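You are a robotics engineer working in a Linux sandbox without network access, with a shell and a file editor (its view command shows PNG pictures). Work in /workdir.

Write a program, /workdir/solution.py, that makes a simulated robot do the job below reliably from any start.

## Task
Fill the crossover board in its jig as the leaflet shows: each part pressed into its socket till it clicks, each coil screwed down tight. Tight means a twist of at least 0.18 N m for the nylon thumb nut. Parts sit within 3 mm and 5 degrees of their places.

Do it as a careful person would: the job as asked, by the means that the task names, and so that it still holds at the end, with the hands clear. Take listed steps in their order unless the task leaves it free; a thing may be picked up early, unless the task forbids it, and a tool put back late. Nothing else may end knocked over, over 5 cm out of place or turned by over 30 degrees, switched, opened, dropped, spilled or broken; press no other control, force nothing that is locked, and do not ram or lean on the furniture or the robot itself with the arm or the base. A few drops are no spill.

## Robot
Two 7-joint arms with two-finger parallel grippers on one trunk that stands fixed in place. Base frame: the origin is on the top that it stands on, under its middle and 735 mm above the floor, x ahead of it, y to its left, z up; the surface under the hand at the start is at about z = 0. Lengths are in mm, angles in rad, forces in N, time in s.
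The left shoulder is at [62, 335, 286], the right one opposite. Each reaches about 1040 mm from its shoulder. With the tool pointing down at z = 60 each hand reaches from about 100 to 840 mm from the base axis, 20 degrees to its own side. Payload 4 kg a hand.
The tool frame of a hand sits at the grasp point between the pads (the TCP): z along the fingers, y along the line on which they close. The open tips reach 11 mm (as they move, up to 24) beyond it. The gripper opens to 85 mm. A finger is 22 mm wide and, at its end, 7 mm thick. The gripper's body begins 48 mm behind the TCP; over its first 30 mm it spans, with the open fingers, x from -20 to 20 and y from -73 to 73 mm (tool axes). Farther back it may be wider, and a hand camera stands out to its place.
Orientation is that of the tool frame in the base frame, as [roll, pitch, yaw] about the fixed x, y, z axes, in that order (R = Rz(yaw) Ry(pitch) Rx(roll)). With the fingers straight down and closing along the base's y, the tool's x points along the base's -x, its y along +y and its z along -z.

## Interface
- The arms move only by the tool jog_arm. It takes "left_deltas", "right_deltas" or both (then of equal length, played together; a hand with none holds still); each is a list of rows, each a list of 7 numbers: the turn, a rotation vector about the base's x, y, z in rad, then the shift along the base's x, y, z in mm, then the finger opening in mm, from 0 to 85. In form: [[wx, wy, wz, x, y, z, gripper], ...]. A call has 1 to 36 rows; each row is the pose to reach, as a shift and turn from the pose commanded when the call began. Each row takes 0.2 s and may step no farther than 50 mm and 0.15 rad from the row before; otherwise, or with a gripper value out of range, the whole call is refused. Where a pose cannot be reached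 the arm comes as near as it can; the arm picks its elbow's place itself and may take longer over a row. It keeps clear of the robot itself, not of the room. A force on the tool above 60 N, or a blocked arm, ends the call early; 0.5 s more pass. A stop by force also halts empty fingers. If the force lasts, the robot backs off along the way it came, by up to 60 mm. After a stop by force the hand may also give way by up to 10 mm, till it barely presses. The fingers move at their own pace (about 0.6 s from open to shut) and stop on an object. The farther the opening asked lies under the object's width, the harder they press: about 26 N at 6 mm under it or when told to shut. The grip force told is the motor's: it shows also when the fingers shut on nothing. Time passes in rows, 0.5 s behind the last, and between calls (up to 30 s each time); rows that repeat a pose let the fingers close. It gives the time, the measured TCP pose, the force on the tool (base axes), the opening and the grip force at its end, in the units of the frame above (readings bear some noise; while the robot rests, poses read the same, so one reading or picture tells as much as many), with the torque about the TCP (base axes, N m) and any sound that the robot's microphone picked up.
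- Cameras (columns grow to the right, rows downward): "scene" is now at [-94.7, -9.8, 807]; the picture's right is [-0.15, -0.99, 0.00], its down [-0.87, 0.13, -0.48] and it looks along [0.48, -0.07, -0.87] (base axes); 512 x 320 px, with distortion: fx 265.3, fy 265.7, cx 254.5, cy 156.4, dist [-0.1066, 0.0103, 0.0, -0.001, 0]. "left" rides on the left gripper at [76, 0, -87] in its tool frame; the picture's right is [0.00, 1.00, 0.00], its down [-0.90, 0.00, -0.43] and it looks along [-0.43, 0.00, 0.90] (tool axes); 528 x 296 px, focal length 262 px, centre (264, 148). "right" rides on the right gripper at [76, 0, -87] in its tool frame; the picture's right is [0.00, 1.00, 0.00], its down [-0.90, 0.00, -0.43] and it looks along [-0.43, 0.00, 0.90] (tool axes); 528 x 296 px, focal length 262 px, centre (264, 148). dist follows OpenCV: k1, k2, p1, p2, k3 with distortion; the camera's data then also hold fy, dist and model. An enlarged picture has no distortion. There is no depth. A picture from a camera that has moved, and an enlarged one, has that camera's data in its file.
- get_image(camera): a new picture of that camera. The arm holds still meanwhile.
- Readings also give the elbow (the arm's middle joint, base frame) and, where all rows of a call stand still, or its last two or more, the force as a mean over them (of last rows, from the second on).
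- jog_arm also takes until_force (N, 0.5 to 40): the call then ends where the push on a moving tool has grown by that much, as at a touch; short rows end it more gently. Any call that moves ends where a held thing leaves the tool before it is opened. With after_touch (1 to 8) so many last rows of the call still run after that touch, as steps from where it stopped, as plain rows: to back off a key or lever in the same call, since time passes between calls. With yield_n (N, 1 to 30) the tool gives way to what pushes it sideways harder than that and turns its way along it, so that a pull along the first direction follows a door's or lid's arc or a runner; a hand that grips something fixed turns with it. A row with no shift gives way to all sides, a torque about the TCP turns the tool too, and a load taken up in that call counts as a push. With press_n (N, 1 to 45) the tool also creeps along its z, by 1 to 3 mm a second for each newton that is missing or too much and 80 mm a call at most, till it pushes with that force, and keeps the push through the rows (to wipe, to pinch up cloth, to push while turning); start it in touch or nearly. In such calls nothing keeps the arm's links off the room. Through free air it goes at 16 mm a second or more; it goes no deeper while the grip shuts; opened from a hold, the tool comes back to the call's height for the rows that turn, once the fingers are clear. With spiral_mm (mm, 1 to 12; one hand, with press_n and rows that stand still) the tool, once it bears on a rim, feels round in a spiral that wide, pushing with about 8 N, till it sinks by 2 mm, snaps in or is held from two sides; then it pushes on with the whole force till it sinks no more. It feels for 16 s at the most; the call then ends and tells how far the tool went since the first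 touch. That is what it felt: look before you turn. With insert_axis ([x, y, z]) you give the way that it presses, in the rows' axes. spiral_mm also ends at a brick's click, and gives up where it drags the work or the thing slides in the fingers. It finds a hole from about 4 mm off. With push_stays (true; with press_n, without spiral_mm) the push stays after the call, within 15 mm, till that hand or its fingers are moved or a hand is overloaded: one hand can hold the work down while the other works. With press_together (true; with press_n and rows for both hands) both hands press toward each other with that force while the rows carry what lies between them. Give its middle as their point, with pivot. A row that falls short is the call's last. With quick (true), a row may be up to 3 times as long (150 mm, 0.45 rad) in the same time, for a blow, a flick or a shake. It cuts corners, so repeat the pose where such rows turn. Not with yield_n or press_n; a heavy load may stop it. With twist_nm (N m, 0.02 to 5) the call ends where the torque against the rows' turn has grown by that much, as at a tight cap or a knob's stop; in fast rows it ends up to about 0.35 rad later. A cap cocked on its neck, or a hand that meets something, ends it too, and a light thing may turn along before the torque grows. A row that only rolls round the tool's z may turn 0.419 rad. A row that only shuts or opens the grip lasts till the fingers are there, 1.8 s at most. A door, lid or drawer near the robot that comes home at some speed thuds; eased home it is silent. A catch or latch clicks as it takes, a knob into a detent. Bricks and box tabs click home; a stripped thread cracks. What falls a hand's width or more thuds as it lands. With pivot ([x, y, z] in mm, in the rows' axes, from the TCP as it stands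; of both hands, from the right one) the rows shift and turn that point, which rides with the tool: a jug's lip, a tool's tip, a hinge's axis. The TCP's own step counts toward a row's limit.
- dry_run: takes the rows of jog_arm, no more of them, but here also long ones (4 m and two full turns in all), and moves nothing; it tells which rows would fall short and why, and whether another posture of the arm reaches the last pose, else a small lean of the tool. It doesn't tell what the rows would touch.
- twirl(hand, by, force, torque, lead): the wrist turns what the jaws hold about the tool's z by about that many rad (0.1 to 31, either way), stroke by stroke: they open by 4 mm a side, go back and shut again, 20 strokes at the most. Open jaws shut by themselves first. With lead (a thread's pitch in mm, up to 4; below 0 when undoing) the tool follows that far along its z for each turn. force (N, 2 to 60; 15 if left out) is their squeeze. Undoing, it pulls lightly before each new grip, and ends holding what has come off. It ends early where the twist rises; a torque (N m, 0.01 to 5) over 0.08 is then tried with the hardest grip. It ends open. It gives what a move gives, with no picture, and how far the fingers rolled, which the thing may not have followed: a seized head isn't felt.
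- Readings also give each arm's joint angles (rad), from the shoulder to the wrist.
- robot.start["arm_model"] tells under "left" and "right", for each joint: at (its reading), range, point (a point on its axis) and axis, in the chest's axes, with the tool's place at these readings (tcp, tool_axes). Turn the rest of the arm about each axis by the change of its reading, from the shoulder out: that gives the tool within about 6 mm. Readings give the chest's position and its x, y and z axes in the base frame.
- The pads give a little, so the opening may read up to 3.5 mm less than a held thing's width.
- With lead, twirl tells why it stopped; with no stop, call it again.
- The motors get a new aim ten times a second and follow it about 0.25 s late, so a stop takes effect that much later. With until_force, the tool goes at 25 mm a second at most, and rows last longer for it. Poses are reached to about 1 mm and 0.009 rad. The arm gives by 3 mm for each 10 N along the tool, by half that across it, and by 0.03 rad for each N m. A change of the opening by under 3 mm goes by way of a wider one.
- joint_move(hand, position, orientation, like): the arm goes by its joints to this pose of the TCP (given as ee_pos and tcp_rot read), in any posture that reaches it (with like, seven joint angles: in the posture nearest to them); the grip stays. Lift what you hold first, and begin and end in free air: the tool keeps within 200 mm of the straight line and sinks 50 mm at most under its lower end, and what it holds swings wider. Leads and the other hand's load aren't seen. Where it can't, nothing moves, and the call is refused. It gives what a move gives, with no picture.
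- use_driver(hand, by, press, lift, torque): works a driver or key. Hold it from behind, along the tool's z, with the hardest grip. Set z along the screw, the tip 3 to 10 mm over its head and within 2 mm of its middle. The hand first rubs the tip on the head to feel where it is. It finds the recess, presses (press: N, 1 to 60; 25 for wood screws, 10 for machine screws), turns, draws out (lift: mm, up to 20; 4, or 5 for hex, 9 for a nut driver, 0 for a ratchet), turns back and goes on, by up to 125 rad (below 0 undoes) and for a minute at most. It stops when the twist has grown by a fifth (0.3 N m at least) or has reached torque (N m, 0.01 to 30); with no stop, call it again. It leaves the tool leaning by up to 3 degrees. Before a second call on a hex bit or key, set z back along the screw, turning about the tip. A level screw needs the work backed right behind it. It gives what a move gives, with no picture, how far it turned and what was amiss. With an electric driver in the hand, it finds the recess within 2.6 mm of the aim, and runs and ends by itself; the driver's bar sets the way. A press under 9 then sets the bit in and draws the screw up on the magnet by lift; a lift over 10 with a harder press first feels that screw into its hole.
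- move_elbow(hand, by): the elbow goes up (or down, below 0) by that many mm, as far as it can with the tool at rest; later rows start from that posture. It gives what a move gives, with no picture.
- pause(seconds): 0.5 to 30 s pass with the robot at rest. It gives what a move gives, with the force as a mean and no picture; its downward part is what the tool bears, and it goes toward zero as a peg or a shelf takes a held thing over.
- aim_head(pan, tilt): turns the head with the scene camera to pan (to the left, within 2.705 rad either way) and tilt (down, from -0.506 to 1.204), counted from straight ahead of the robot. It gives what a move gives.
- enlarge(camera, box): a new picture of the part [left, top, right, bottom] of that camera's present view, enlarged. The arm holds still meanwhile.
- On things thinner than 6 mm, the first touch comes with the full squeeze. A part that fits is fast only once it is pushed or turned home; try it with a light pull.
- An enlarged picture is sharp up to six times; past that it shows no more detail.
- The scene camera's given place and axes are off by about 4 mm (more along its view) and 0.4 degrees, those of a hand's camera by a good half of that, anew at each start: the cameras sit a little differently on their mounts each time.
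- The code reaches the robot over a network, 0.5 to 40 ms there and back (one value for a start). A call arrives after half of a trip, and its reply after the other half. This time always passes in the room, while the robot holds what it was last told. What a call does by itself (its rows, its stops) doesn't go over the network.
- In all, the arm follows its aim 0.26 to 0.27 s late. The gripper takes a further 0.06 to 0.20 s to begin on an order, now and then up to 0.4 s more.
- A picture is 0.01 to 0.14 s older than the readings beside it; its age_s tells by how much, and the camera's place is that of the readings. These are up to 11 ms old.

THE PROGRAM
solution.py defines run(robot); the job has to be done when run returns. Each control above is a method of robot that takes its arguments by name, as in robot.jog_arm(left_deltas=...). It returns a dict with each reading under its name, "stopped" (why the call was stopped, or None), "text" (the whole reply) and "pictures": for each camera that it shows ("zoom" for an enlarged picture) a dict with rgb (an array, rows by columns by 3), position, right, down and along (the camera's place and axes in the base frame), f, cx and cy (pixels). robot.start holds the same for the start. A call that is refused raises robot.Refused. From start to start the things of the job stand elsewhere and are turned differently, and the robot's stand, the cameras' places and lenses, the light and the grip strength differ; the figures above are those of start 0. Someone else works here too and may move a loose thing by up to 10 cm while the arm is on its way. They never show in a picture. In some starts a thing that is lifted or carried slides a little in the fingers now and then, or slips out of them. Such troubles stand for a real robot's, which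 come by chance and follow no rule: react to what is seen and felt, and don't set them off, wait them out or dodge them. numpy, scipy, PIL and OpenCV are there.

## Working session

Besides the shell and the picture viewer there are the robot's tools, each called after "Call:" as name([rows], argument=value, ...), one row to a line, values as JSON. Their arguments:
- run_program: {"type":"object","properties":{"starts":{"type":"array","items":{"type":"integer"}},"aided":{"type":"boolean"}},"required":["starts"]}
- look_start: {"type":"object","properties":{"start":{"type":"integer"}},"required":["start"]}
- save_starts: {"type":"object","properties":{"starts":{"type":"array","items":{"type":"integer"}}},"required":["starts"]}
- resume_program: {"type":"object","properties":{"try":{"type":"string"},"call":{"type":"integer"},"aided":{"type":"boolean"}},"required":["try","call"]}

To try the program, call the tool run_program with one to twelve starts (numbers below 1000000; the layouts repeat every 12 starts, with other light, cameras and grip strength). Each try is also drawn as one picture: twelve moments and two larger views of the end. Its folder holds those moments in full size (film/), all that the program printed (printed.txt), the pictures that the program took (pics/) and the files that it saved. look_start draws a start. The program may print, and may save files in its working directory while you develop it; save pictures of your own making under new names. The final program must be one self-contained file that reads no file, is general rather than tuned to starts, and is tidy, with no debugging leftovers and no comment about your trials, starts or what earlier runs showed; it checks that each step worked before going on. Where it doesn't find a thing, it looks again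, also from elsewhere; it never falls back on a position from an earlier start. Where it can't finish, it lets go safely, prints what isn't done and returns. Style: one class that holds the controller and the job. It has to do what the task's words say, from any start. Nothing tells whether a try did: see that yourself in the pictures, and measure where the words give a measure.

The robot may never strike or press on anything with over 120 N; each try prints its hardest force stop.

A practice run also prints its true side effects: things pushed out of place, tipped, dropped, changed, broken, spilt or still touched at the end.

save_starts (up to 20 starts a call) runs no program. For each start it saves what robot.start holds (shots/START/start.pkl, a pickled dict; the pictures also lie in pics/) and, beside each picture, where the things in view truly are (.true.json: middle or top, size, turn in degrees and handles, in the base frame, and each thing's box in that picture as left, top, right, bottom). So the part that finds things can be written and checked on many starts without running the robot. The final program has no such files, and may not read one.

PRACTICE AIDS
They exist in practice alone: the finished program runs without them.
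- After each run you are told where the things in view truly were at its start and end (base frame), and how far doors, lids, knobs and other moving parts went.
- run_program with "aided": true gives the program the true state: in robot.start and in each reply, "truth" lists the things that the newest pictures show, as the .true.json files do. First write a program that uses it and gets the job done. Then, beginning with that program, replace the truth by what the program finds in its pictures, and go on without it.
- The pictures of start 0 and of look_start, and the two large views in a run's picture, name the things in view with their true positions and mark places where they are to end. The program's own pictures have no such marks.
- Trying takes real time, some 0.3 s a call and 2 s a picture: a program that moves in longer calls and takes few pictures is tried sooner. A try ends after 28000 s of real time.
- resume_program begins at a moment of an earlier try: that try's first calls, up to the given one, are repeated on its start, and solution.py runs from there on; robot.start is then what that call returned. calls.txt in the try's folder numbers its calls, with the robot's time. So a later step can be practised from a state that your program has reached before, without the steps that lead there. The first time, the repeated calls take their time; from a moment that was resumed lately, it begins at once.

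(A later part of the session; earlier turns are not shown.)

```bash
cd /workdir && cat src/30_plan.py src/54_plan.py
```

```text
# ---------------------------------------------------------------- grips

def pinches(name, up):
    """Where fingers can close on a part that has this direction up: line, width, middle, contact points and their area."""
    kind, half = KINDS[name], KINDS[name].half

    def face(a, b, reach_a, reach_b):
        ticks = [(np.arange(n) + 0.5) * 2 * reach / n - reach for reach in (reach_a, reach_b) for n in [int(1.5 * reach)]]
        points = np.array([s * a + t * b for s, t in product(*ticks)])
        return points, 4 * reach_a * reach_b / len(points)

    if kind.is_round:
        level = unit(np.cross(Z, up)) if abs(up[2]) < 0.99 else X
        ways = [(way, 2 * half[0], 0 * Z, *face(np.cross(Z, way), Z, 3.5, half[2])) for way in turn(2, np.arange(0, 180, 15) * DEG) @ level]
    else:
        ways = [(X, 2 * half[0], 0 * Z, *face(Y, Z, half[1], half[2])), (Y, 2 * half[1], 0 * Z, *face(X, Z, half[0], half[2]))]
    if kind.pitch:
        tips = np.vstack([face(X, Y, 2.5, 2.5)[0] + side * kind.pitch / 2 * X for side in (1, -1)])
        ways.append((Z, 2 * half[2] + PIN_LENGTH, -PIN_LENGTH / 2 * Z, tips, 4.2))
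    else:
        ways.append((Z, 2 * half[2], 0 * Z, *face(X, Y, 0.7 * half[0], 0.7 * half[0])))
    return [way for way in ways if abs(way[0] @ up) < 0.56]


def grips_on(name, T):
    """Tool poses that grip a part where it lies, with the width gripped and how poor each grip is."""
    R, poses, widths, costs = T[:3, :3], [], [], []
    aside, height = (a.ravel() for a in np.meshgrid(np.arange(-21, 21.1, 1.5), (1.4, 3.5, 6, 9, 13.5)))
    for (way, width, middle, points, cell), tilt, flip in product(pinches(name, R[2]), range(-60, 61, 12), (1, -1)):
        y, centre, tip = flip * R @ way, placed(T, [middle])[0], tip_reach(width)
        z = spin(tilt * DEG * y) @ unit(y * y[2] - Z)
        x = np.cross(y, z)
        corner = 11 * abs(x[2]) + (width / 2 + 9) * abs(y[2])
        depth = (max(lowest(name, T), 0) + height + corner - centre[2] - aside * x[2]) / z[2]
        across, along = points @ R.T @ x - aside[:, None], points @ R.T @ z - depth[:, None]
        area = cell * ((np.abs(across) < 11) & (along < 0) & (along > -36)).sum(1)
        enough = 0.85 * cell * len(points) if KINDS[name].bore and not way[2] else 110
        good = area >= (0.65 * enough if KINDS[name].bore else 36)
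        poses.append(pose(centre + np.outer(aside, x) + np.outer(depth - tip, z), np.stack([x, y, z], 1))[good])
        widths.append(np.full(good.sum(), width))
        costs.append((2.5 * np.maximum(1 - area / enough, 0) * (2 if KINDS[name].bore else 1) + 1.5 * (1 + z[2]) + abs(tilt) / 100
                      + 0.015 * np.abs(aside) + 0.03 * height + 2 * abs(y[2]) + 1.5 * way[2])[good])
    return np.vstack(poses), np.concatenate(widths), np.concatenate(costs)


def rough_grips_on(name, T):
    """Like grips_on, but closing in any direction: the part has to turn between the fingers, and sits there anyhow."""
    choices = product(range(0, 360, 10), range(-40, 41, 10), (0, 8, -8, 15, -15), (0, 3.5, -3.5, 7, -7), (1.5, 5))
    yaw, tilt, roll, aside, height = np.array(list(choices)).T
    R = turn(2, yaw * DEG) @ turn(1, tilt * DEG) @ turn(0, roll * DEG) @ axes(-Z, X)
    points = np.vstack([skin(s, KINDS[name].half.max() / 4) for s in part_solids(name, pose(R=T[:3, :3]))])
    across, beside, along = np.moveaxis(np.float32(points) @ np.float32(R), -1, 0)
    width, middle = np.ptp(beside, axis=1), (beside.max(1) + beside.min(1)) / 2
    corner = 11 * np.abs(R[:, 2, 0]) + (width / 2 + 9) * np.abs(R[:, 2, 1])
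    depth = (max(lowest(name, T), 0) + height + corner - T[2, 3] - aside * R[:, 2, 0] - middle * R[:, 2, 1]) / R[:, 2, 2]
    inset = np.minimum(11 - np.abs(across - aside[:, None]), depth[:, None] - along)
    good = (width < 72) & ((inset > 0).mean(1) > 0.2)
    for side in (1, -1):
        touched, held = (np.where(inset > least, side * beside, -99).max(1) for least in (0, 2))
        good &= touched - held < 1.5
    poses = pose(T[:3, 3] + (R @ np.c_[aside, middle, depth - tip_reach(width)][..., None])[..., 0], R)
    costs = np.abs(roll) / 12 + np.abs(tilt) / 60 + np.abs(aside) / 14 + width / 12 - 3 * (inset > 0).mean(1)
    return poses[good], width[good], costs[good]


def backed(T, by):
    """Tool poses drawn back along their own z."""
    return shifted(T, -np.multiply.outer(by, T[:3, 2]))


def clear_of_each_other(giver, width, taker, thickness, margin):
    """Whether the taker can come in and close, and the giver can open and leave. Poses are in the part's frame."""
    tests = ((giver, width, taker, thickness), (giver, width, backed(taker, [0, 10, 25, 55]), thickness + 8),
             (taker, thickness, backed(giver, [0, 10, 25, 55]), width + 9))
    for portion, least in ((0, margin), (1, margin + 7)):
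        for still, still_opening, moving, opening in tests:
            points = placed(inverse(still) @ moving, hand_skin(round(opening))[portion])
            if clearance(hand_solids(round(still_opening)), points, least + 0.1, -np.inf).min() < least:
                return False
    return True


def takeovers(name, giver, width, margin=1.7, least_cover=6.4):
    """The deepest grips on a part's top end that keep clear of the giver's grip. Poses are in the part's frame."""
    kind, found = KINDS[name], []
    thickness, height = 2 * kind.half[1:]
    covers = np.arange(min(height - 4, 19), least_cover, -0.55)
    for roll in np.arctan2(giver[1, 1], giver[0, 1]) + np.arange(4) * 90 * DEG if kind.is_round else (0, np.pi):
        takers = pose(np.outer(height / 2 - covers + tip_reach(thickness), Z), turn(2, roll) @ axes(-Z, X))
        if clear_of_each_other(giver, width, takers[-1], thickness, margin):
            k = bisect_left(takers[:-1], True, key=lambda taker: clear_of_each_other(giver, width, taker, thickness, margin))
            found.append(Record(T=takers[k], width=thickness, cost=25 / covers[k]))
    return sorted(found, key=lambda grip: grip.cost)


def inspection_poses(giver):
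    """The two poses from which a hand that has given a part away looks at it."""
    return backed(giver, 70) @ pose(np.outer([105, -105], Y))


def meeting_poses(hand, giver, taker):
    """Poses of a part at which this hand might give it to the other, for two grips in the part's frame."""
    middle = giver[:3, 2] + taker[:3, 2]
    frame = axes(giver[:3, 2] - taker[:3, 2], middle if np.linalg.norm(middle) > 0.1 else giver[:3, 0])
    level = axes(-Y if hand == "left" else Y, -Z)
    turns = np.array([turn(2, yaw * DEG) @ turn(0, pitch * DEG) @ level @ turn(2, roll * DEG) @ frame.T
                      for yaw, pitch, roll in product((-40, -20, 0, 20, 40), (-15, 0, 15), range(-180, 180, 20))])
    turns = turns[np.maximum(turns[:, 2] @ giver[:3, 2], turns[:, 2] @ taker[:3, 2]) < 0.1]
    return pose(np.array(list(product((330, 400, 460), (-70, 0, 70), (90, 125, 170))))[:, None], turns).reshape(-1, 4, 4)


def openness(solids, places):
    """How freely a hand can get at places on the bench."""
    return sum(np.minimum(distance_to(solids, places + z * Z), enough) for z, enough in ((0, 50), (70, 100), (140, 110)))


def hopeless(name, grips):
    """Infinite for grips from which a part can't be mounted.

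    These are grips on its ends, on a nut from the side, and those that hide a round part's pins from the hand's camera.
    """
    kind, poor = KINDS[name], np.abs(grips[:, 2, 1]) > 0.5
    if name == "thumb nut":
        poor |= np.abs(grips[:, 2, 2]) < 0.99
    if kind.is_round and kind.pitch:
        poor |= (grips @ HAND_CAMERA)[:, 2, 3] > -kind.half[2] - 25
    return np.where(poor, np.inf, 0)


def flat_side(name, grips):
    """The share of the direction to the wrist, in a part's frame, that may point up when the part lies flat."""
    kind = KINDS[name]
    return -grips[..., :3, 2] * ([0, 0, 1] if kind.bore else [1, 1, 0] if kind.is_round else [0, 1, 0])


def can_lay_flat(name, grips):
    return np.linalg.norm(flat_side(name, grips), axis=-1) > 0.65


def resting_side(name, grip):
    """The direction in a part to turn up for putting it down: a flat side if the grip allows, else leaning toward one."""
    flat, wrist = flat_side(name, grip), -grip[:3, 2]
    if can_lay_flat(name, grip):
        return unit(flat)
    if np.linalg.norm(flat) < 0.2:
        flat = Z if KINDS[name].bore else grip[:3, 0]
    return unit(wrist + 0.7 * unit(flat - wrist * (flat @ wrist)))

    # ------------------------------------------------------------ planning

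    def free_grips(self, hand, thing, dislike, source=grips_on):
        """The grips on a thing that this hand can take and lift, the best first. dislike gives a cost for grips in the thing's frame."""
        arm, solids = self.arms[hand], self.obstacles(thing) + self.resting_solids(other(hand))
        poses, widths, costs = source(thing.name, thing.T)
        q, strain = posture(arm, poses)
        strain += 0.4 * posture(arm, shifted(poses, -APPROACH * poses[:, :3, 2]))[1] + 0.12 * np.abs(q[:, 6])
        for T in self.failed_grips:
            strain += 1.2 * ((np.linalg.norm(poses[:, :3, 3] - T[:3, 3], axis=1) < 15) & (poses[:, :3, 0] @ T[:3, 0] > 0.96))
        plays, margins, extras = np.array(GRIP_PLAYS).T
        costs = (costs + strain + dislike(thing.name, inverse(thing.T) @ poses))[:, None] + extras
        order = np.argsort(costs, axis=None)[:np.isfinite(costs).sum()]
        near = [s for s in solids if distance_to([s], thing.place) < 90]
        body = np.vstack([skin(s, 9) for s in part_solids(thing.name, thing.T)])
        touching, blocked = min(clearance(near, body, floor=-99).min(), 1), {}
        for k, option in zip(*np.unravel_index(order, costs.shape)):
            T, opening, turned = poses[k], round(widths[k] + 2 * plays[option]), poses[k, :3, :3].tobytes()
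            if blocked.get(turned, 0) > 12 or clearance(near, placed(T, hand_skin(opening)[0]), 4, -3).min() < margins[option]:
                continue
            way_in = min(self.room(hand, backed(T, [0, 12, 28, APPROACH]), solids, opening), self.room(hand, T, solids, round(widths[k])))
            if way_in < margins[option] or self.limb_room(hand, q[k], solids) < 10:
                blocked[turned] = blocked.get(turned, 0) + (1 if way_in > -12 else 5)
                continue
            for way in (Z, -T[:3, 2]):
                lifts = np.outer([5, 14, 28, 45], way)
                if (clearance(near, body + lifts[:, None]).min() > touching - 1.5 and np.isfinite(posture(arm, shifted(T, lifts[-1]))[1])
                        and self.room(hand, shifted(T, lifts), solids, round(widths[k])) >= margins[option]):
                    yield Record(hand=hand, T=inverse(thing.T) @ T, width=widths[k], opening=opening, lift=lifts[-1], cost=costs[k, option],
                                 least=widths[k] if source is grips_on else 2 * KINDS[thing.name].half.min())
                    break

    def seating(self, hand, name, grip, target, margin=1.5):
        """The easiest free tool pose at which a grip (in the part's frame) has the part at its target, or None."""
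        kind, arm, solids = KINDS[name], self.arms[hand], self.obstacles() + self.resting_solids(other(hand))
        turns = turn(2, np.arange(0, 360, 15 if kind.bore else 180) * DEG)
        parts = target @ pose(R=np.vstack([turns, turns @ turn(0, np.pi)]) if kind.bore else turns)
        poses = parts @ grip.T
        q, cost = posture(arm, poses)
        cost += 0.3 * posture(arm, shifted(poses, 45 * Z))[1] + 0.15 * np.abs(q[:, 6])
        cost[poses[:, 2, 2] > (-0.99 if name == "thumb nut" else -0.3)] = np.inf
        for k in np.argsort(cost)[:np.isfinite(cost).sum()]:
            T = shifted(poses[k], 3 * Z)
            ways = np.vstack([shifted(T, np.outer([0, 20, 45], Z)), backed(T, [15, 30, 50])])
            if self.room(hand, ways, solids, round(grip.width + 7)) > margin and self.limb_room(hand, q[k], solids) > 10:
                return Record(T=poses[k], part=parts[k], cost=cost[k])
        return None

    def meeting(self, hand, giver, taker):
        """The easiest free pose of the part for a handover from this hand, or None."""
        parts, solids = meeting_poses(hand, giver.T, taker.T), self.obstacles()
        hands, grips = (hand, other(hand)), (giver, taker)
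        postures = [posture(self.arms[h], parts @ grip.T) for h, grip in zip(hands, grips)]
        over_board = distance_to(board_solids(self.board)[:1], parts[:, :3, 3] * [1, 1, 0]) < 40
        cost = sum(strain + 0.05 * np.abs(q[:, 6]) for q, strain in postures) + parts[:, 2, 3] / 120 + 0.5 * over_board
        for k in np.argsort(cost)[:min(250, np.isfinite(cost).sum())]:
            ways = [parts[k] @ np.vstack([backed(giver.T, [0, 70]), inspection_poses(giver.T)]),
                    parts[k] @ backed(taker.T, [0, APPROACH])]
            limbs = [limb_solids(forward(self.arms[h], q[k])[0]) for h, (q, _) in zip(hands, postures)]
            if all(self.room(h, way, solids + limb, 50) > 12 and self.limb_room(h, q[k], solids + limb) > 20 and posture(self.arms[h], way)[1].max() < 2
                   for h, way, limb, (q, _) in zip(hands, ways, limbs[::-1], postures)):
                return Record(T=parts[k], cost=cost[k])
        return None

    def handover_plan(self, hand, name, giver, takers, target, margin=1.5):
        """Which of these grips the other hand takes the part over with, and where, so that it can seat it; or None."""
        plans = []
        for taker in takers[:2]:
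            seat = self.seating(other(hand), name, taker, target, margin)
            meeting = seat and self.meeting(hand, giver, taker)
            if meeting:
                plans.append(Record(taker=taker, T=meeting.T, cost=taker.cost + seat.cost + 0.5 * meeting.cost - 2))
        return min(plans, key=lambda plan: plan.cost, default=None)

    def grip_to_finish(self, hand, thing, target):
        """The best grip of this hand from which the thing gets to its target without being put down, or None."""
        best, tried, name = None, {}, thing.name
        if not KINDS[name].bore and not np.isfinite(posture(self.arms[other(hand)], target @ pose(28 * Z, turn(2, np.array([0, np.pi])) @ axes(-Z, X)))[1]).any():
            return None
        for grip in islice(self.free_grips(hand, thing, hopeless), 600):
            if best and grip.cost > best.cost - best.sequel + 0.8 or sum(tried.values()) > 14:
                break
            turned = np.round(grip.T[:3, :3], 2).tobytes()
            if tried.get(turned, 0) > (0 if KINDS[name].bore else 1):
                continue
            takers = [] if KINDS[name].bore else takeovers(name, grip.T, grip.width)
            if not KINDS[name].bore and not takers:
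                continue
            tried[turned] = tried.get(turned, 0) + 1
            sequel = self.handover_plan(hand, name, grip, takers, target) if takers else self.seating(hand, name, grip, target)
            if sequel and (best is None or grip.cost + sequel.cost < best.cost):
                best, grip.sequel, grip.cost = grip, sequel.cost, grip.cost + sequel.cost
        return best

    def grip_to_move(self, thing, source):
        """The best grip for putting a thing somewhere else, or None."""
        grips = [grip for hand in HANDS for grip in islice(self.free_grips(hand, thing, lambda *grips: 3.0 * ~can_lay_flat(*grips), source), 1)]
        return min(grips, key=lambda grip: grip.cost, default=None)

    def parking_place(self, hand):
        """The tool's and the load's pose for putting it down in the open, so that it can be mounted from there."""
        name, grip, arm = self.load[hand].name, self.present_grip(hand), self.arms[hand]
        solids = self.obstacles() + self.resting_solids(other(hand))
        level = pose(R=axes(resting_side(name, grip.T), grip.T[:3, 1]).T)
        points = [skin(s, 5) for s in part_solids(name)] + [placed(grip.T, hand_skin(round(grip.width + 16))[0])]
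        level = shifted(level, -placed(level, np.vstack(points))[:, 2].min() * Z)
        places = placed(self.board, [(x, y, -SOCKET_LEVEL) for x in range(-220, 200, 15) for y in range(-420, 421, 15)]) * [1, 1, 0]
        places = places[self.in_the_open(places)]
        reach = np.array([np.linalg.norm((places - a.shoulder)[:, :2], axis=1) for a in self.arms.values()])
        cost = (np.maximum(np.abs(reach - 470) - 150, 0).sum(0) / 60 + np.linalg.norm(places - self.tool(hand)[:3, 3], axis=1) / 500
                - np.minimum(distance_to(solids, places + 4 * Z), 80) / 12 - openness(solids, places + 4 * Z) / 30)
        best = np.argsort(cost)[:60]
        parts = (pose(places[best, None], turn(2, np.arange(0, 360, 20) * DEG)) @ level).reshape(-1, 4, 4)
        q, strain = posture(arm, parts @ grip.T)
        cost = np.repeat(cost[best], 18) + strain + posture(arm, shifted(parts @ grip.T, 40 * Z))[1] + 0.2 * np.abs(q[:, 6])
        target, choices = next((T for kind, T in self.to_do if kind == name), None), []
        for k in np.argsort(cost)[:np.isfinite(cost).sum()]:
            T, thing = parts[k] @ grip.T, measured_part(name, parts[k])
            if any(gap(part, parts[k])[0] < 40 and gap(part, parts[k])[1] < 1 for _, part in choices):
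                continue
            if self.is_free(hand, backed(T, [0, APPROACH]), solids, round(grip.width + 16), 2):
                choices.append((T, parts[k]))
                if target is None or not can_lay_flat(name, grip.T) or any(self.grip_to_finish(h, thing, target) for h in HANDS):
                    return choices[-1]
                if len(choices) == 5:
                    break
        if not choices:
            raise RuntimeError(f"there is no free spot for the {name}")
        return choices[0]
```

```bash
cd /workdir && cat src/56_work.py src/58_job.py
```

```text
    # ------------------------------------------------------------ picking up and putting down

    def close_on(self, hand, least, width):
        """Close the fingers, and make sure that what they hold is between these two widths."""
        self.set_grip(hand, least - SQUEEZE)
        if not least - 4.5 < self.now[hand + "_opening"] < width + 2.5:
            raise RuntimeError(f"the {hand} hand closed to {self.opening(hand)} mm on a width of {width:.0f} mm")

    def let_go(self, hand, play=8):
        """Open the fingers and draw them back."""
        self.load[hand] = None
        self.set_grip(hand, self.opening(hand) + play)
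        self.slide(hand, backed(self.tool(hand), APPROACH), 20)

    def come_in(self, hand, goal):
        """Move the open fingers in along their own axis, and make sure that they meet nothing."""
        for by, step in ((34, 12), (16, 4), (5, 3), (0, 2), (0, 1), (0, 1), (0, 1)):
            met = self.slide(hand, backed(goal, by), step, until_force=4 if by < 30 else 8)["stopped"]
            distance = gap(self.tool(hand), goal)[0]
            if met or distance < 1.1:
                break
        if distance > (2 if met else 3):
            raise RuntimeError(f"the {hand} hand met something {distance:.0f} mm before its grip")

    def pick_up(self, thing, grip):
        hand, name, T = grip.hand, thing.name, thing.T
        self.park(other(hand))
        self.grip[hand] = grip.opening
        self.failed_grips.append(T @ grip.T)
        self.travel(hand, backed(T @ grip.T, APPROACH))
        view = self.close_up(hand, thing.place, 4 * KINDS[name].half.max() + 50)
        view.blinds += self.obstacles(thing)
        fit, expected = (judge(name, [view], P) for P in (lying_fit(name, [view], T, (1.2, 0.9, 0.6, 0.4)), T))
        thing.name, thing.failures = None, thing.failures + 1
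        self.leads.append(thing.place)
        if fit.seen > 8 and expected.quality < 0.3 and (fit.quality < 0.2 or gap(fit.T, T)[0] > 1.5):
            raise RuntimeError(f"the {name} isn't where it was")
        self.come_in(hand, T @ grip.T)
        self.close_on(hand, grip.least, grip.width)
        held = inverse(grip.T)
        held[[0, 2], 3] = (inverse(self.tool(hand)) @ T)[[0, 2], 3]
        self.load[hand] = Record(name=name, T=held, width=grip.width, failures=thing.failures)
        self.forget(thing)
        self.leads.pop()
        if self.slide(hand, shifted(self.tool(hand), grip.lift), 5, until_force=12)["stopped"]:
            raise RuntimeError(f"the {name} caught on something")
        self.failed_grips.pop()

    def set_aside(self, hand):
        """Put the load down on a free spot of the bench."""
        load, (T, part) = self.load[hand], self.parking_place(hand)
        self.park(other(hand))
        self.travel(hand, shifted(T, 40 * Z))
        self.jog(hand, shifted(T, np.outer(np.r_[36:10:-4, 10:-3:-1.5], Z)), until_force=4)
        self.things.append(Record(name=None, colour=KINDS[load.name].colour, place=part[:3, 3], strength=2, failures=load.failures))
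        self.let_go(hand, 16)

    # ------------------------------------------------------------ from hand to hand

    def view_of_load(self, camera, hand):
        return self.close_up(camera, self.load_pose(hand)[:3, 3], 3 * KINDS[self.load[hand].name].half.max() + 55)

    def measure_load(self, hand, views):
        """Find how the load sits in the fingers."""
        load, tool = self.load[hand], self.tool(hand)
        fit = measure_held(load.name, views, tool, tool @ load.T)
        if fit.quality < 0.2:
            raise RuntimeError(f"the {load.name} can't be made out in the {hand} hand")
        load.T = inverse(tool) @ fit.T

    def inspect_load(self, hand, stations):
        """Measure the load with the other hand's camera from these poses, and with the hand's own."""
        views = []
        for T in stations:
            self.slide(other(hand), T)
            views.append(self.view_of_load(other(hand), hand))
        views.append(self.view_of_load(hand, hand))
        self.measure_load(hand, views)
        self.load[hand].seen_at = self.load_in_own_view(hand, views[-1])

    def load_in_own_view(self, hand, view):
        """The load's pose in the tool frame as the hand's own camera alone puts it."""
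        load, tool = self.load[hand], self.tool(hand)
        T = tool @ load.T
        prior = T, stiffness_of(tool[:3, :3], (2, 0.1, 2), (0.3, 5, 0.3))
        fits = [judge(load.name, [view], fine_fit(load.name, [view], T, prior, reaches)) for reaches in ((0.6, 0.4, 0.3), (3, 2, 1.2, 0.6, 0.4, 0.3))]
        return inverse(tool) @ rather(*fits).T

    def present(self, giver, target):
        """Hold the load out to the other hand, and measure it. Gives that hand's grip on it, as a tool pose and a width."""
        taker, load = other(giver), self.load[giver]
        for _ in range(3):
            grip = self.present_grip(giver)
            plan = self.handover_plan(giver, load.name, grip, takeovers(load.name, grip.T, grip.width, 1.0, 5.5), target, 0.7)
            if not plan:
                break
            self.park(taker)
            self.travel(giver, plan.T @ grip.T)
            self.grip[taker] = round(plan.taker.width + 8)
            self.travel(taker, plan.T @ backed(plan.taker.T, APPROACH))
            self.measure_load(giver, [self.view_of_load(camera, giver) for camera in HANDS])
            solids = self.obstacles() + limb_solids(forward(self.arms[giver], self.joints(giver))[0])
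            for option in takeovers(load.name, inverse(load.T), load.width, 1.2, 4.5):
                T = self.load_pose(giver) @ option.T
                if gap(T, self.tool(taker))[1] < 0.6 and self.is_free(taker, backed(T, [0, APPROACH]), solids, self.grip[taker], 5):
                    return T, option.width
        raise RuntimeError(f"the {load.name} can't be handed over")

    def hand_over(self, giver, target):
        """Pass the load to the other hand, which takes it by its top end. Gives the poses for inspecting it."""
        taker, load, (goal, width) = other(giver), self.load[giver], self.present(giver, target)
        self.slide(taker, backed(goal, APPROACH))
        self.come_in(taker, goal)
        self.close_on(taker, width, width)
        held = inverse(goal) @ self.load_pose(giver)
        held[[0, 2], 3] = (inverse(self.tool(taker)) @ self.load_pose(giver))[[0, 2], 3]
        self.load[taker] = Record(name=load.name, T=held, width=width, failures=load.failures)
        stations = inspection_poses(self.tool(giver))
        self.let_go(giver, 9 + load.width - self.opening(giver))
        return self.tool(taker), stations

    # ------------------------------------------------------------ mounting

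    def come_over(self, hand, name, grip, target):
        """Go to above the pose at which a grip has a part at its target. Gives that seating."""
        seat = self.seating(hand, name, grip, target, 0)
        if not seat:
            raise RuntimeError(f"the {hand} hand can't get at the {name}'s place")
        self.park(other(hand))
        self.travel(hand, shifted(seat.T, 45 * Z))
        return seat

    def hover(self, hand, target):
        """Carry the load to above its place. Gives the pose that it is to get."""
        return self.come_over(hand, self.load[hand].name, self.present_grip(hand), target).part

    def lower(self, hand, part, rim, inside):
        """Lower the load till it touches. It meets the rim at one height, and is inside below the other. Gives what was heard."""
        goal = part @ inverse(self.load[hand].T)
        self.settle(hand, shifted(goal, (rim + 4) * Z), 0.3)
        heights = np.r_[np.arange(rim + 3, rim - 7, -1), np.arange(rim - 8, -3, -2)]
        heard = self.jog(hand, shifted(goal, np.outer(heights, Z)), until_force=4)["text"]
        if self.height_over(hand, part) > inside:
            heard += self.press(hand, 10, spiral_mm=3)
        if self.height_over(hand, part) > inside:
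            raise RuntimeError(f"the {self.load[hand].name} doesn't find its way in")
        return heard

    def press(self, hand, force, **options):
        return self.jog(hand, [self.tool(hand)] * 3, press_n=force, insert_axis=[0, 0, -1], **options)["text"]

    def height_over(self, hand, part):
        return self.load_pose(hand)[2, 3] - part[2, 3]

    def put_on_stud(self, name, target, rim, inside):
        """Fetch a coil or a nut and lower it onto its stud. Gives the hand that holds it there."""
        hand = self.fetch(name, target)
        self.last_stud, gripped = target, self.load[hand].T
        part = self.hover(hand, target)
        self.measure_load(hand, [self.view_of_load(hand, hand)])
        if gap(gripped, self.load[hand].T)[0] > 2.5:
            raise RuntimeError(f"the {name} has slid in the fingers")
        self.lower(hand, part, rim, inside)
        return hand

    def left_on_stud(self, name, target):
        """Look whether a try that failed has left the part on its stud. Gives the hand that looked, and how far the part stands out."""
        if self.last_stud is not target:
            return None, np.inf
        hand = self.looking_hand(target[:3, 3], 200, 22)
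        self.park(other(hand))
        self.travel(hand, self.viewpoint(hand, target[:3, 3], 200, 22).T)
        return hand, self.stands_out(hand, name, target)

    def mount_coil(self, name, target):
        hand, height = self.left_on_stud(name, target)
        if height > 2.5:
            hand = self.put_on_stud(name, target, 2 * KINDS[name].half[2] + STUD_EXCESS, 8)
            self.let_go(hand)
        return hand, target

    def mount_nut(self, name, target):
        if not any(np.linalg.norm((coil.T - target)[:2, 3]) < 5 for coil in self.mounted):
            raise LookupError("a thumb nut's coil isn't on its stud")
        width, height = 2 * KINDS[name].half[0], self.left_on_stud(name, target)[1]
        grip = Record(T=pose((tip_reach(width) - 3) * Z, axes(-Z, X)), width=width)
        if np.isinf(height):
            hand, height = self.put_on_stud(name, target, STUD_EXCESS, (STUD_EXCESS + THREAD_LENGTH) / 2), THREAD_LENGTH
            self.load[hand] = None
        else:
            hand = min(HANDS, key=lambda hand: np.linalg.norm(self.arms[hand].shoulder - target[:3, 3]))
            self.grip[hand] = round(width + 8)
            self.come_in(hand, shifted(self.come_over(hand, name, grip, target).T, height * Z))
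        self.screw_down(hand, (target @ grip.T)[:3, 3], width, height)
        self.let_go(hand, 2)
        return hand, target

    def screw_down(self, hand, end, width, height):
        """Turn a nut down in wide strokes till it is a turn or two short of its seat, and twirl it tight. The tool ends at this point."""
        middle = pose(end, axes(-Z, end - self.arms[hand].shoulder))

        def take_aim(height):
            angle = spin_of(middle[:3, :3].T @ self.tool(hand)[:3, :3])[2]
            self.set_grip(hand, width + 8)
            self.settle(hand, middle @ pose(-height * Z, turn(2, angle)))
            return angle

        angle = take_aim(height)
        while height > 1.9:
            back, on = np.linspace(angle, -STROKE / 2, 16), np.r_[np.linspace(-STROKE / 2, STROKE / 2, 12), STROKE / 2]
            heights = height - np.r_[0 * back, on - on[0]] / (2 * np.pi)
            openings = [self.grip[hand]] * len(back) + [round(width - SQUEEZE)] * (len(on) - 1) + [self.grip[hand]]
            if self.jog(hand, middle @ pose(np.outer(-heights, Z), turn(2, np.r_[back, on])), openings, twist_nm=0.15)["stopped"]:
                break
            angle, height = on[-1], heights[-1]
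        for torque in NUT_TORQUES:
            take_aim(1.5)
            report = self.call("twirl", hand=hand, by=10, lead=1.0, force=45, torque=torque)["text"]
            self.grip[hand] = self.opening(hand)
            if "rose to the torque" in report:
                return
            if "nothing" in report:
                break
        raise RuntimeError("the thumb nut doesn't get tight")

    def plug_in(self, name, target):
        giver = self.fetch(name, target)
        hand, (show, stations) = other(giver), self.hand_over(giver, target)
        for k in range(3):
            if k:
                self.travel(hand, show)
                self.travel(giver, stations[0])
            self.inspect_load(hand, stations)
            part = self.hover(hand, target)
            if not self.has_slid(hand):
                break
        heard = self.lower(hand, part, PIN_LENGTH + 1, PIN_LENGTH + 0.4)
        for force, options in ((16, {}), (16, dict(spiral_mm=3)), (30, {})):
            heard += self.press(hand, force, **options)
            if "snap" in heard or "click" in heard:
                self.press(hand, 16)
                self.let_go(hand)
                return hand, part
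        raise RuntimeError(f"the {name} doesn't click in")

    def has_slid(self, hand):
        """Whether the load's edges have moved in the picture of the hand's own camera since it was measured."""
        load, view = self.load[hand], self.view_of_load(hand, hand)
        before, now = (outline(load.name, self.tool(hand) @ T, view, view.blinds) for T in (load.seen_at, self.load_in_own_view(hand, view)))
        shifts = (now.pixels - before.pixels)[before.weight > 0, 1] / pixels_per_mm(view, self.load_pose(hand)[:3, 3])
        return len(shifts) > 0 and (abs(shifts.mean()) > 0.7 or np.abs(shifts).max() > 1.5)

    def stands_out(self, hand, name, part):
        """How far a mounted part stands above its place, as the hand's camera sees it; infinite if it isn't there."""
        views, prior = [self.close_up(hand, part[:3, 3], 4 * KINDS[name].half.max() + 50)], stiffness_of(np.eye(3), (0.2, 0.2, 5), (1, 1, 1))
        for last in (False, True):
            views[-1].blinds += [s for thing in self.mounted if thing.T is not part for s in part_solids(thing.name, thing.T)[:1]]
            fits = [judge(name, views, fine_fit(name, views, T, (T, prior), (1.2, 0.9, 0.6, 0.4))) for T in shifted(part, np.outer([0, 2, 4, 6], Z))]
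            fit = rather(fits[0], best_of(fits))
            height = fit.T[2, 3] - part[2, 3] if fit.quality > 0.15 else np.inf
            if height < 1.5 or last:
                return height
            views.append(self.look(hand, part[:3, 3], 200, 40, 135, views))

    # ------------------------------------------------------------ the job

    def find(self, name, target):
        """A measured part of this name, with all round it and its target measured too. One on the board comes first."""
        for search in (self.survey, lambda: self.survey(everywhere=True), None):
            while True:
                known = [thing for thing in self.things if thing.name == name]
                thing = min(known, key=lambda thing: thing.failures - 4 * self.on_board(thing.place), default=None)
                near = self.things_near(thing.place, 65) + self.things_near(target[:3, 3], 40) if thing else []
                alike = [spot for spot in self.things if name in names_for(spot.colour) and (not thing or self.on_board(spot.place))]
                if spots := [spot for spot in near + alike if not spot.name]:
                    self.examine(max(spots, key=lambda spot: spot.strength + (spot.colour == KINDS[name].colour)))
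                elif thing:
                    return thing
                else:
                    break
            if search:
                search()
        raise LookupError(f"no {name} is to be found")

    def fetch(self, name, target):
        """Pick up a part by a grip from which it gets to its target. Gives the hand that has it."""
        for _ in range(6):
            thing = self.find(name, target)
            if self.move_one_of([stray for stray in self.things_near(target[:3, 3], 40) if stray is not thing]):
                continue
            if grips := [grip for hand in HANDS if (grip := self.grip_to_finish(hand, thing, target))]:
                grip = min(grips, key=lambda grip: grip.cost)
                self.pick_up(thing, grip)
                return grip.hand
            if not self.move_one_of(self.things_near(thing.place, 65)):
                thing.name, thing.failures = None, thing.failures + 1
                break
        raise RuntimeError(f"there is no room to grip the {name}")

    def move_one_of(self, things):
        """Move the first of these parts that can be gripped to a free spot. Tells whether there was one."""
        for source, thing in product((grips_on, rough_grips_on), things):
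            if grip := self.grip_to_move(thing, source):
                self.pick_up(thing, grip)
                self.set_aside(grip.hand)
                return True
        return False

    def install(self, name, target):
        """Mount a part, and make sure that it sits in its place."""
        mount = self.plug_in if KINDS[name].pitch else self.mount_nut if name == "thumb nut" else self.mount_coil
        hand, part = mount(name, target)
        self.mounted.append(measured_part(name, part))
        height = self.stands_out(hand, name, part)
        if np.isinf(height):
            self.miss(self.mounted.pop().place)
            raise RuntimeError(f"the {name} isn't in its place")
        for thing in self.things_near(part[:3, 3], 10):
            self.forget(thing)
        if height > 2.5:
            raise LookupError(f"the {name} stands {height:.0f} mm too high")

    def recover(self):
        """Draw the hands back, put down what they hold, and look where something went missing."""
        for hand in sorted(HANDS, key=lambda hand: bool(self.load[hand])):
            T, load = self.tool(hand), self.load[hand]
            if not load and self.now[hand + "_opening"] > self.grip[hand] + 2.5:
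                self.set_grip(hand, self.opening(hand) + 8)
            if self.room(hand, T, self.obstacles() + self.arm_solids(other(hand)) + self.load_solids(other(hand)), load=load) < 12:
                self.slide(hand, shifted(T, 45 * Z) if load else backed(T, APPROACH), 5, until_force=15)
        for hand in HANDS:
            if self.load[hand]:
                self.set_aside(hand)
        while self.leads:
            self.scan(self.leads.pop())

    def attempt(self, action, *arguments, tries=8):
        """Whether an action works in one of several tries."""
        for _ in range(tries):
            try:
                self.recover()
                action(*arguments)
                return True
            except (RuntimeError, ValueError) as trouble:
                print(f"Trouble at {self.now['time']:.0f} s: {trouble}.")
            except LookupError as lack:
                print(f"Giving up a step: {lack}.")
                break
        return False

    def steps(self):
        """The parts in the leaflet's order, each with its pose in the board's frame."""
        return ([(name, pose((x, y, KINDS[name].half[2] - SOCKET_HEIGHT))) for name, x, y in STUDS]
                + [("thumb nut", pose((x, y, 2 * KINDS[name].half[2]))) for name, x, y in STUDS]
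                + [(name, pose((x, y, KINDS[name].half[2]), turn(2, angle * DEG))) for name, x, y, angle in SOCKETS])

    def run(self):
        undone = self.steps()
        if self.attempt(self.find_the_board, tries=3) and self.attempt(self.survey, tries=3):
            self.to_do, undone = [(name, self.board @ T) for name, T in undone], []
            for step in self.steps():
                if not self.attempt(self.install, *self.to_do[0]):
                    undone.append(step)
                self.to_do.pop(0)
        for hand in HANDS:
            self.attempt(self.park, hand, tries=2)
        for name, T in undone:
            print(f"Not done: the {name} at {T[:2, 3].round()} on the board.")


def run(robot):
    Job(robot).run()
```

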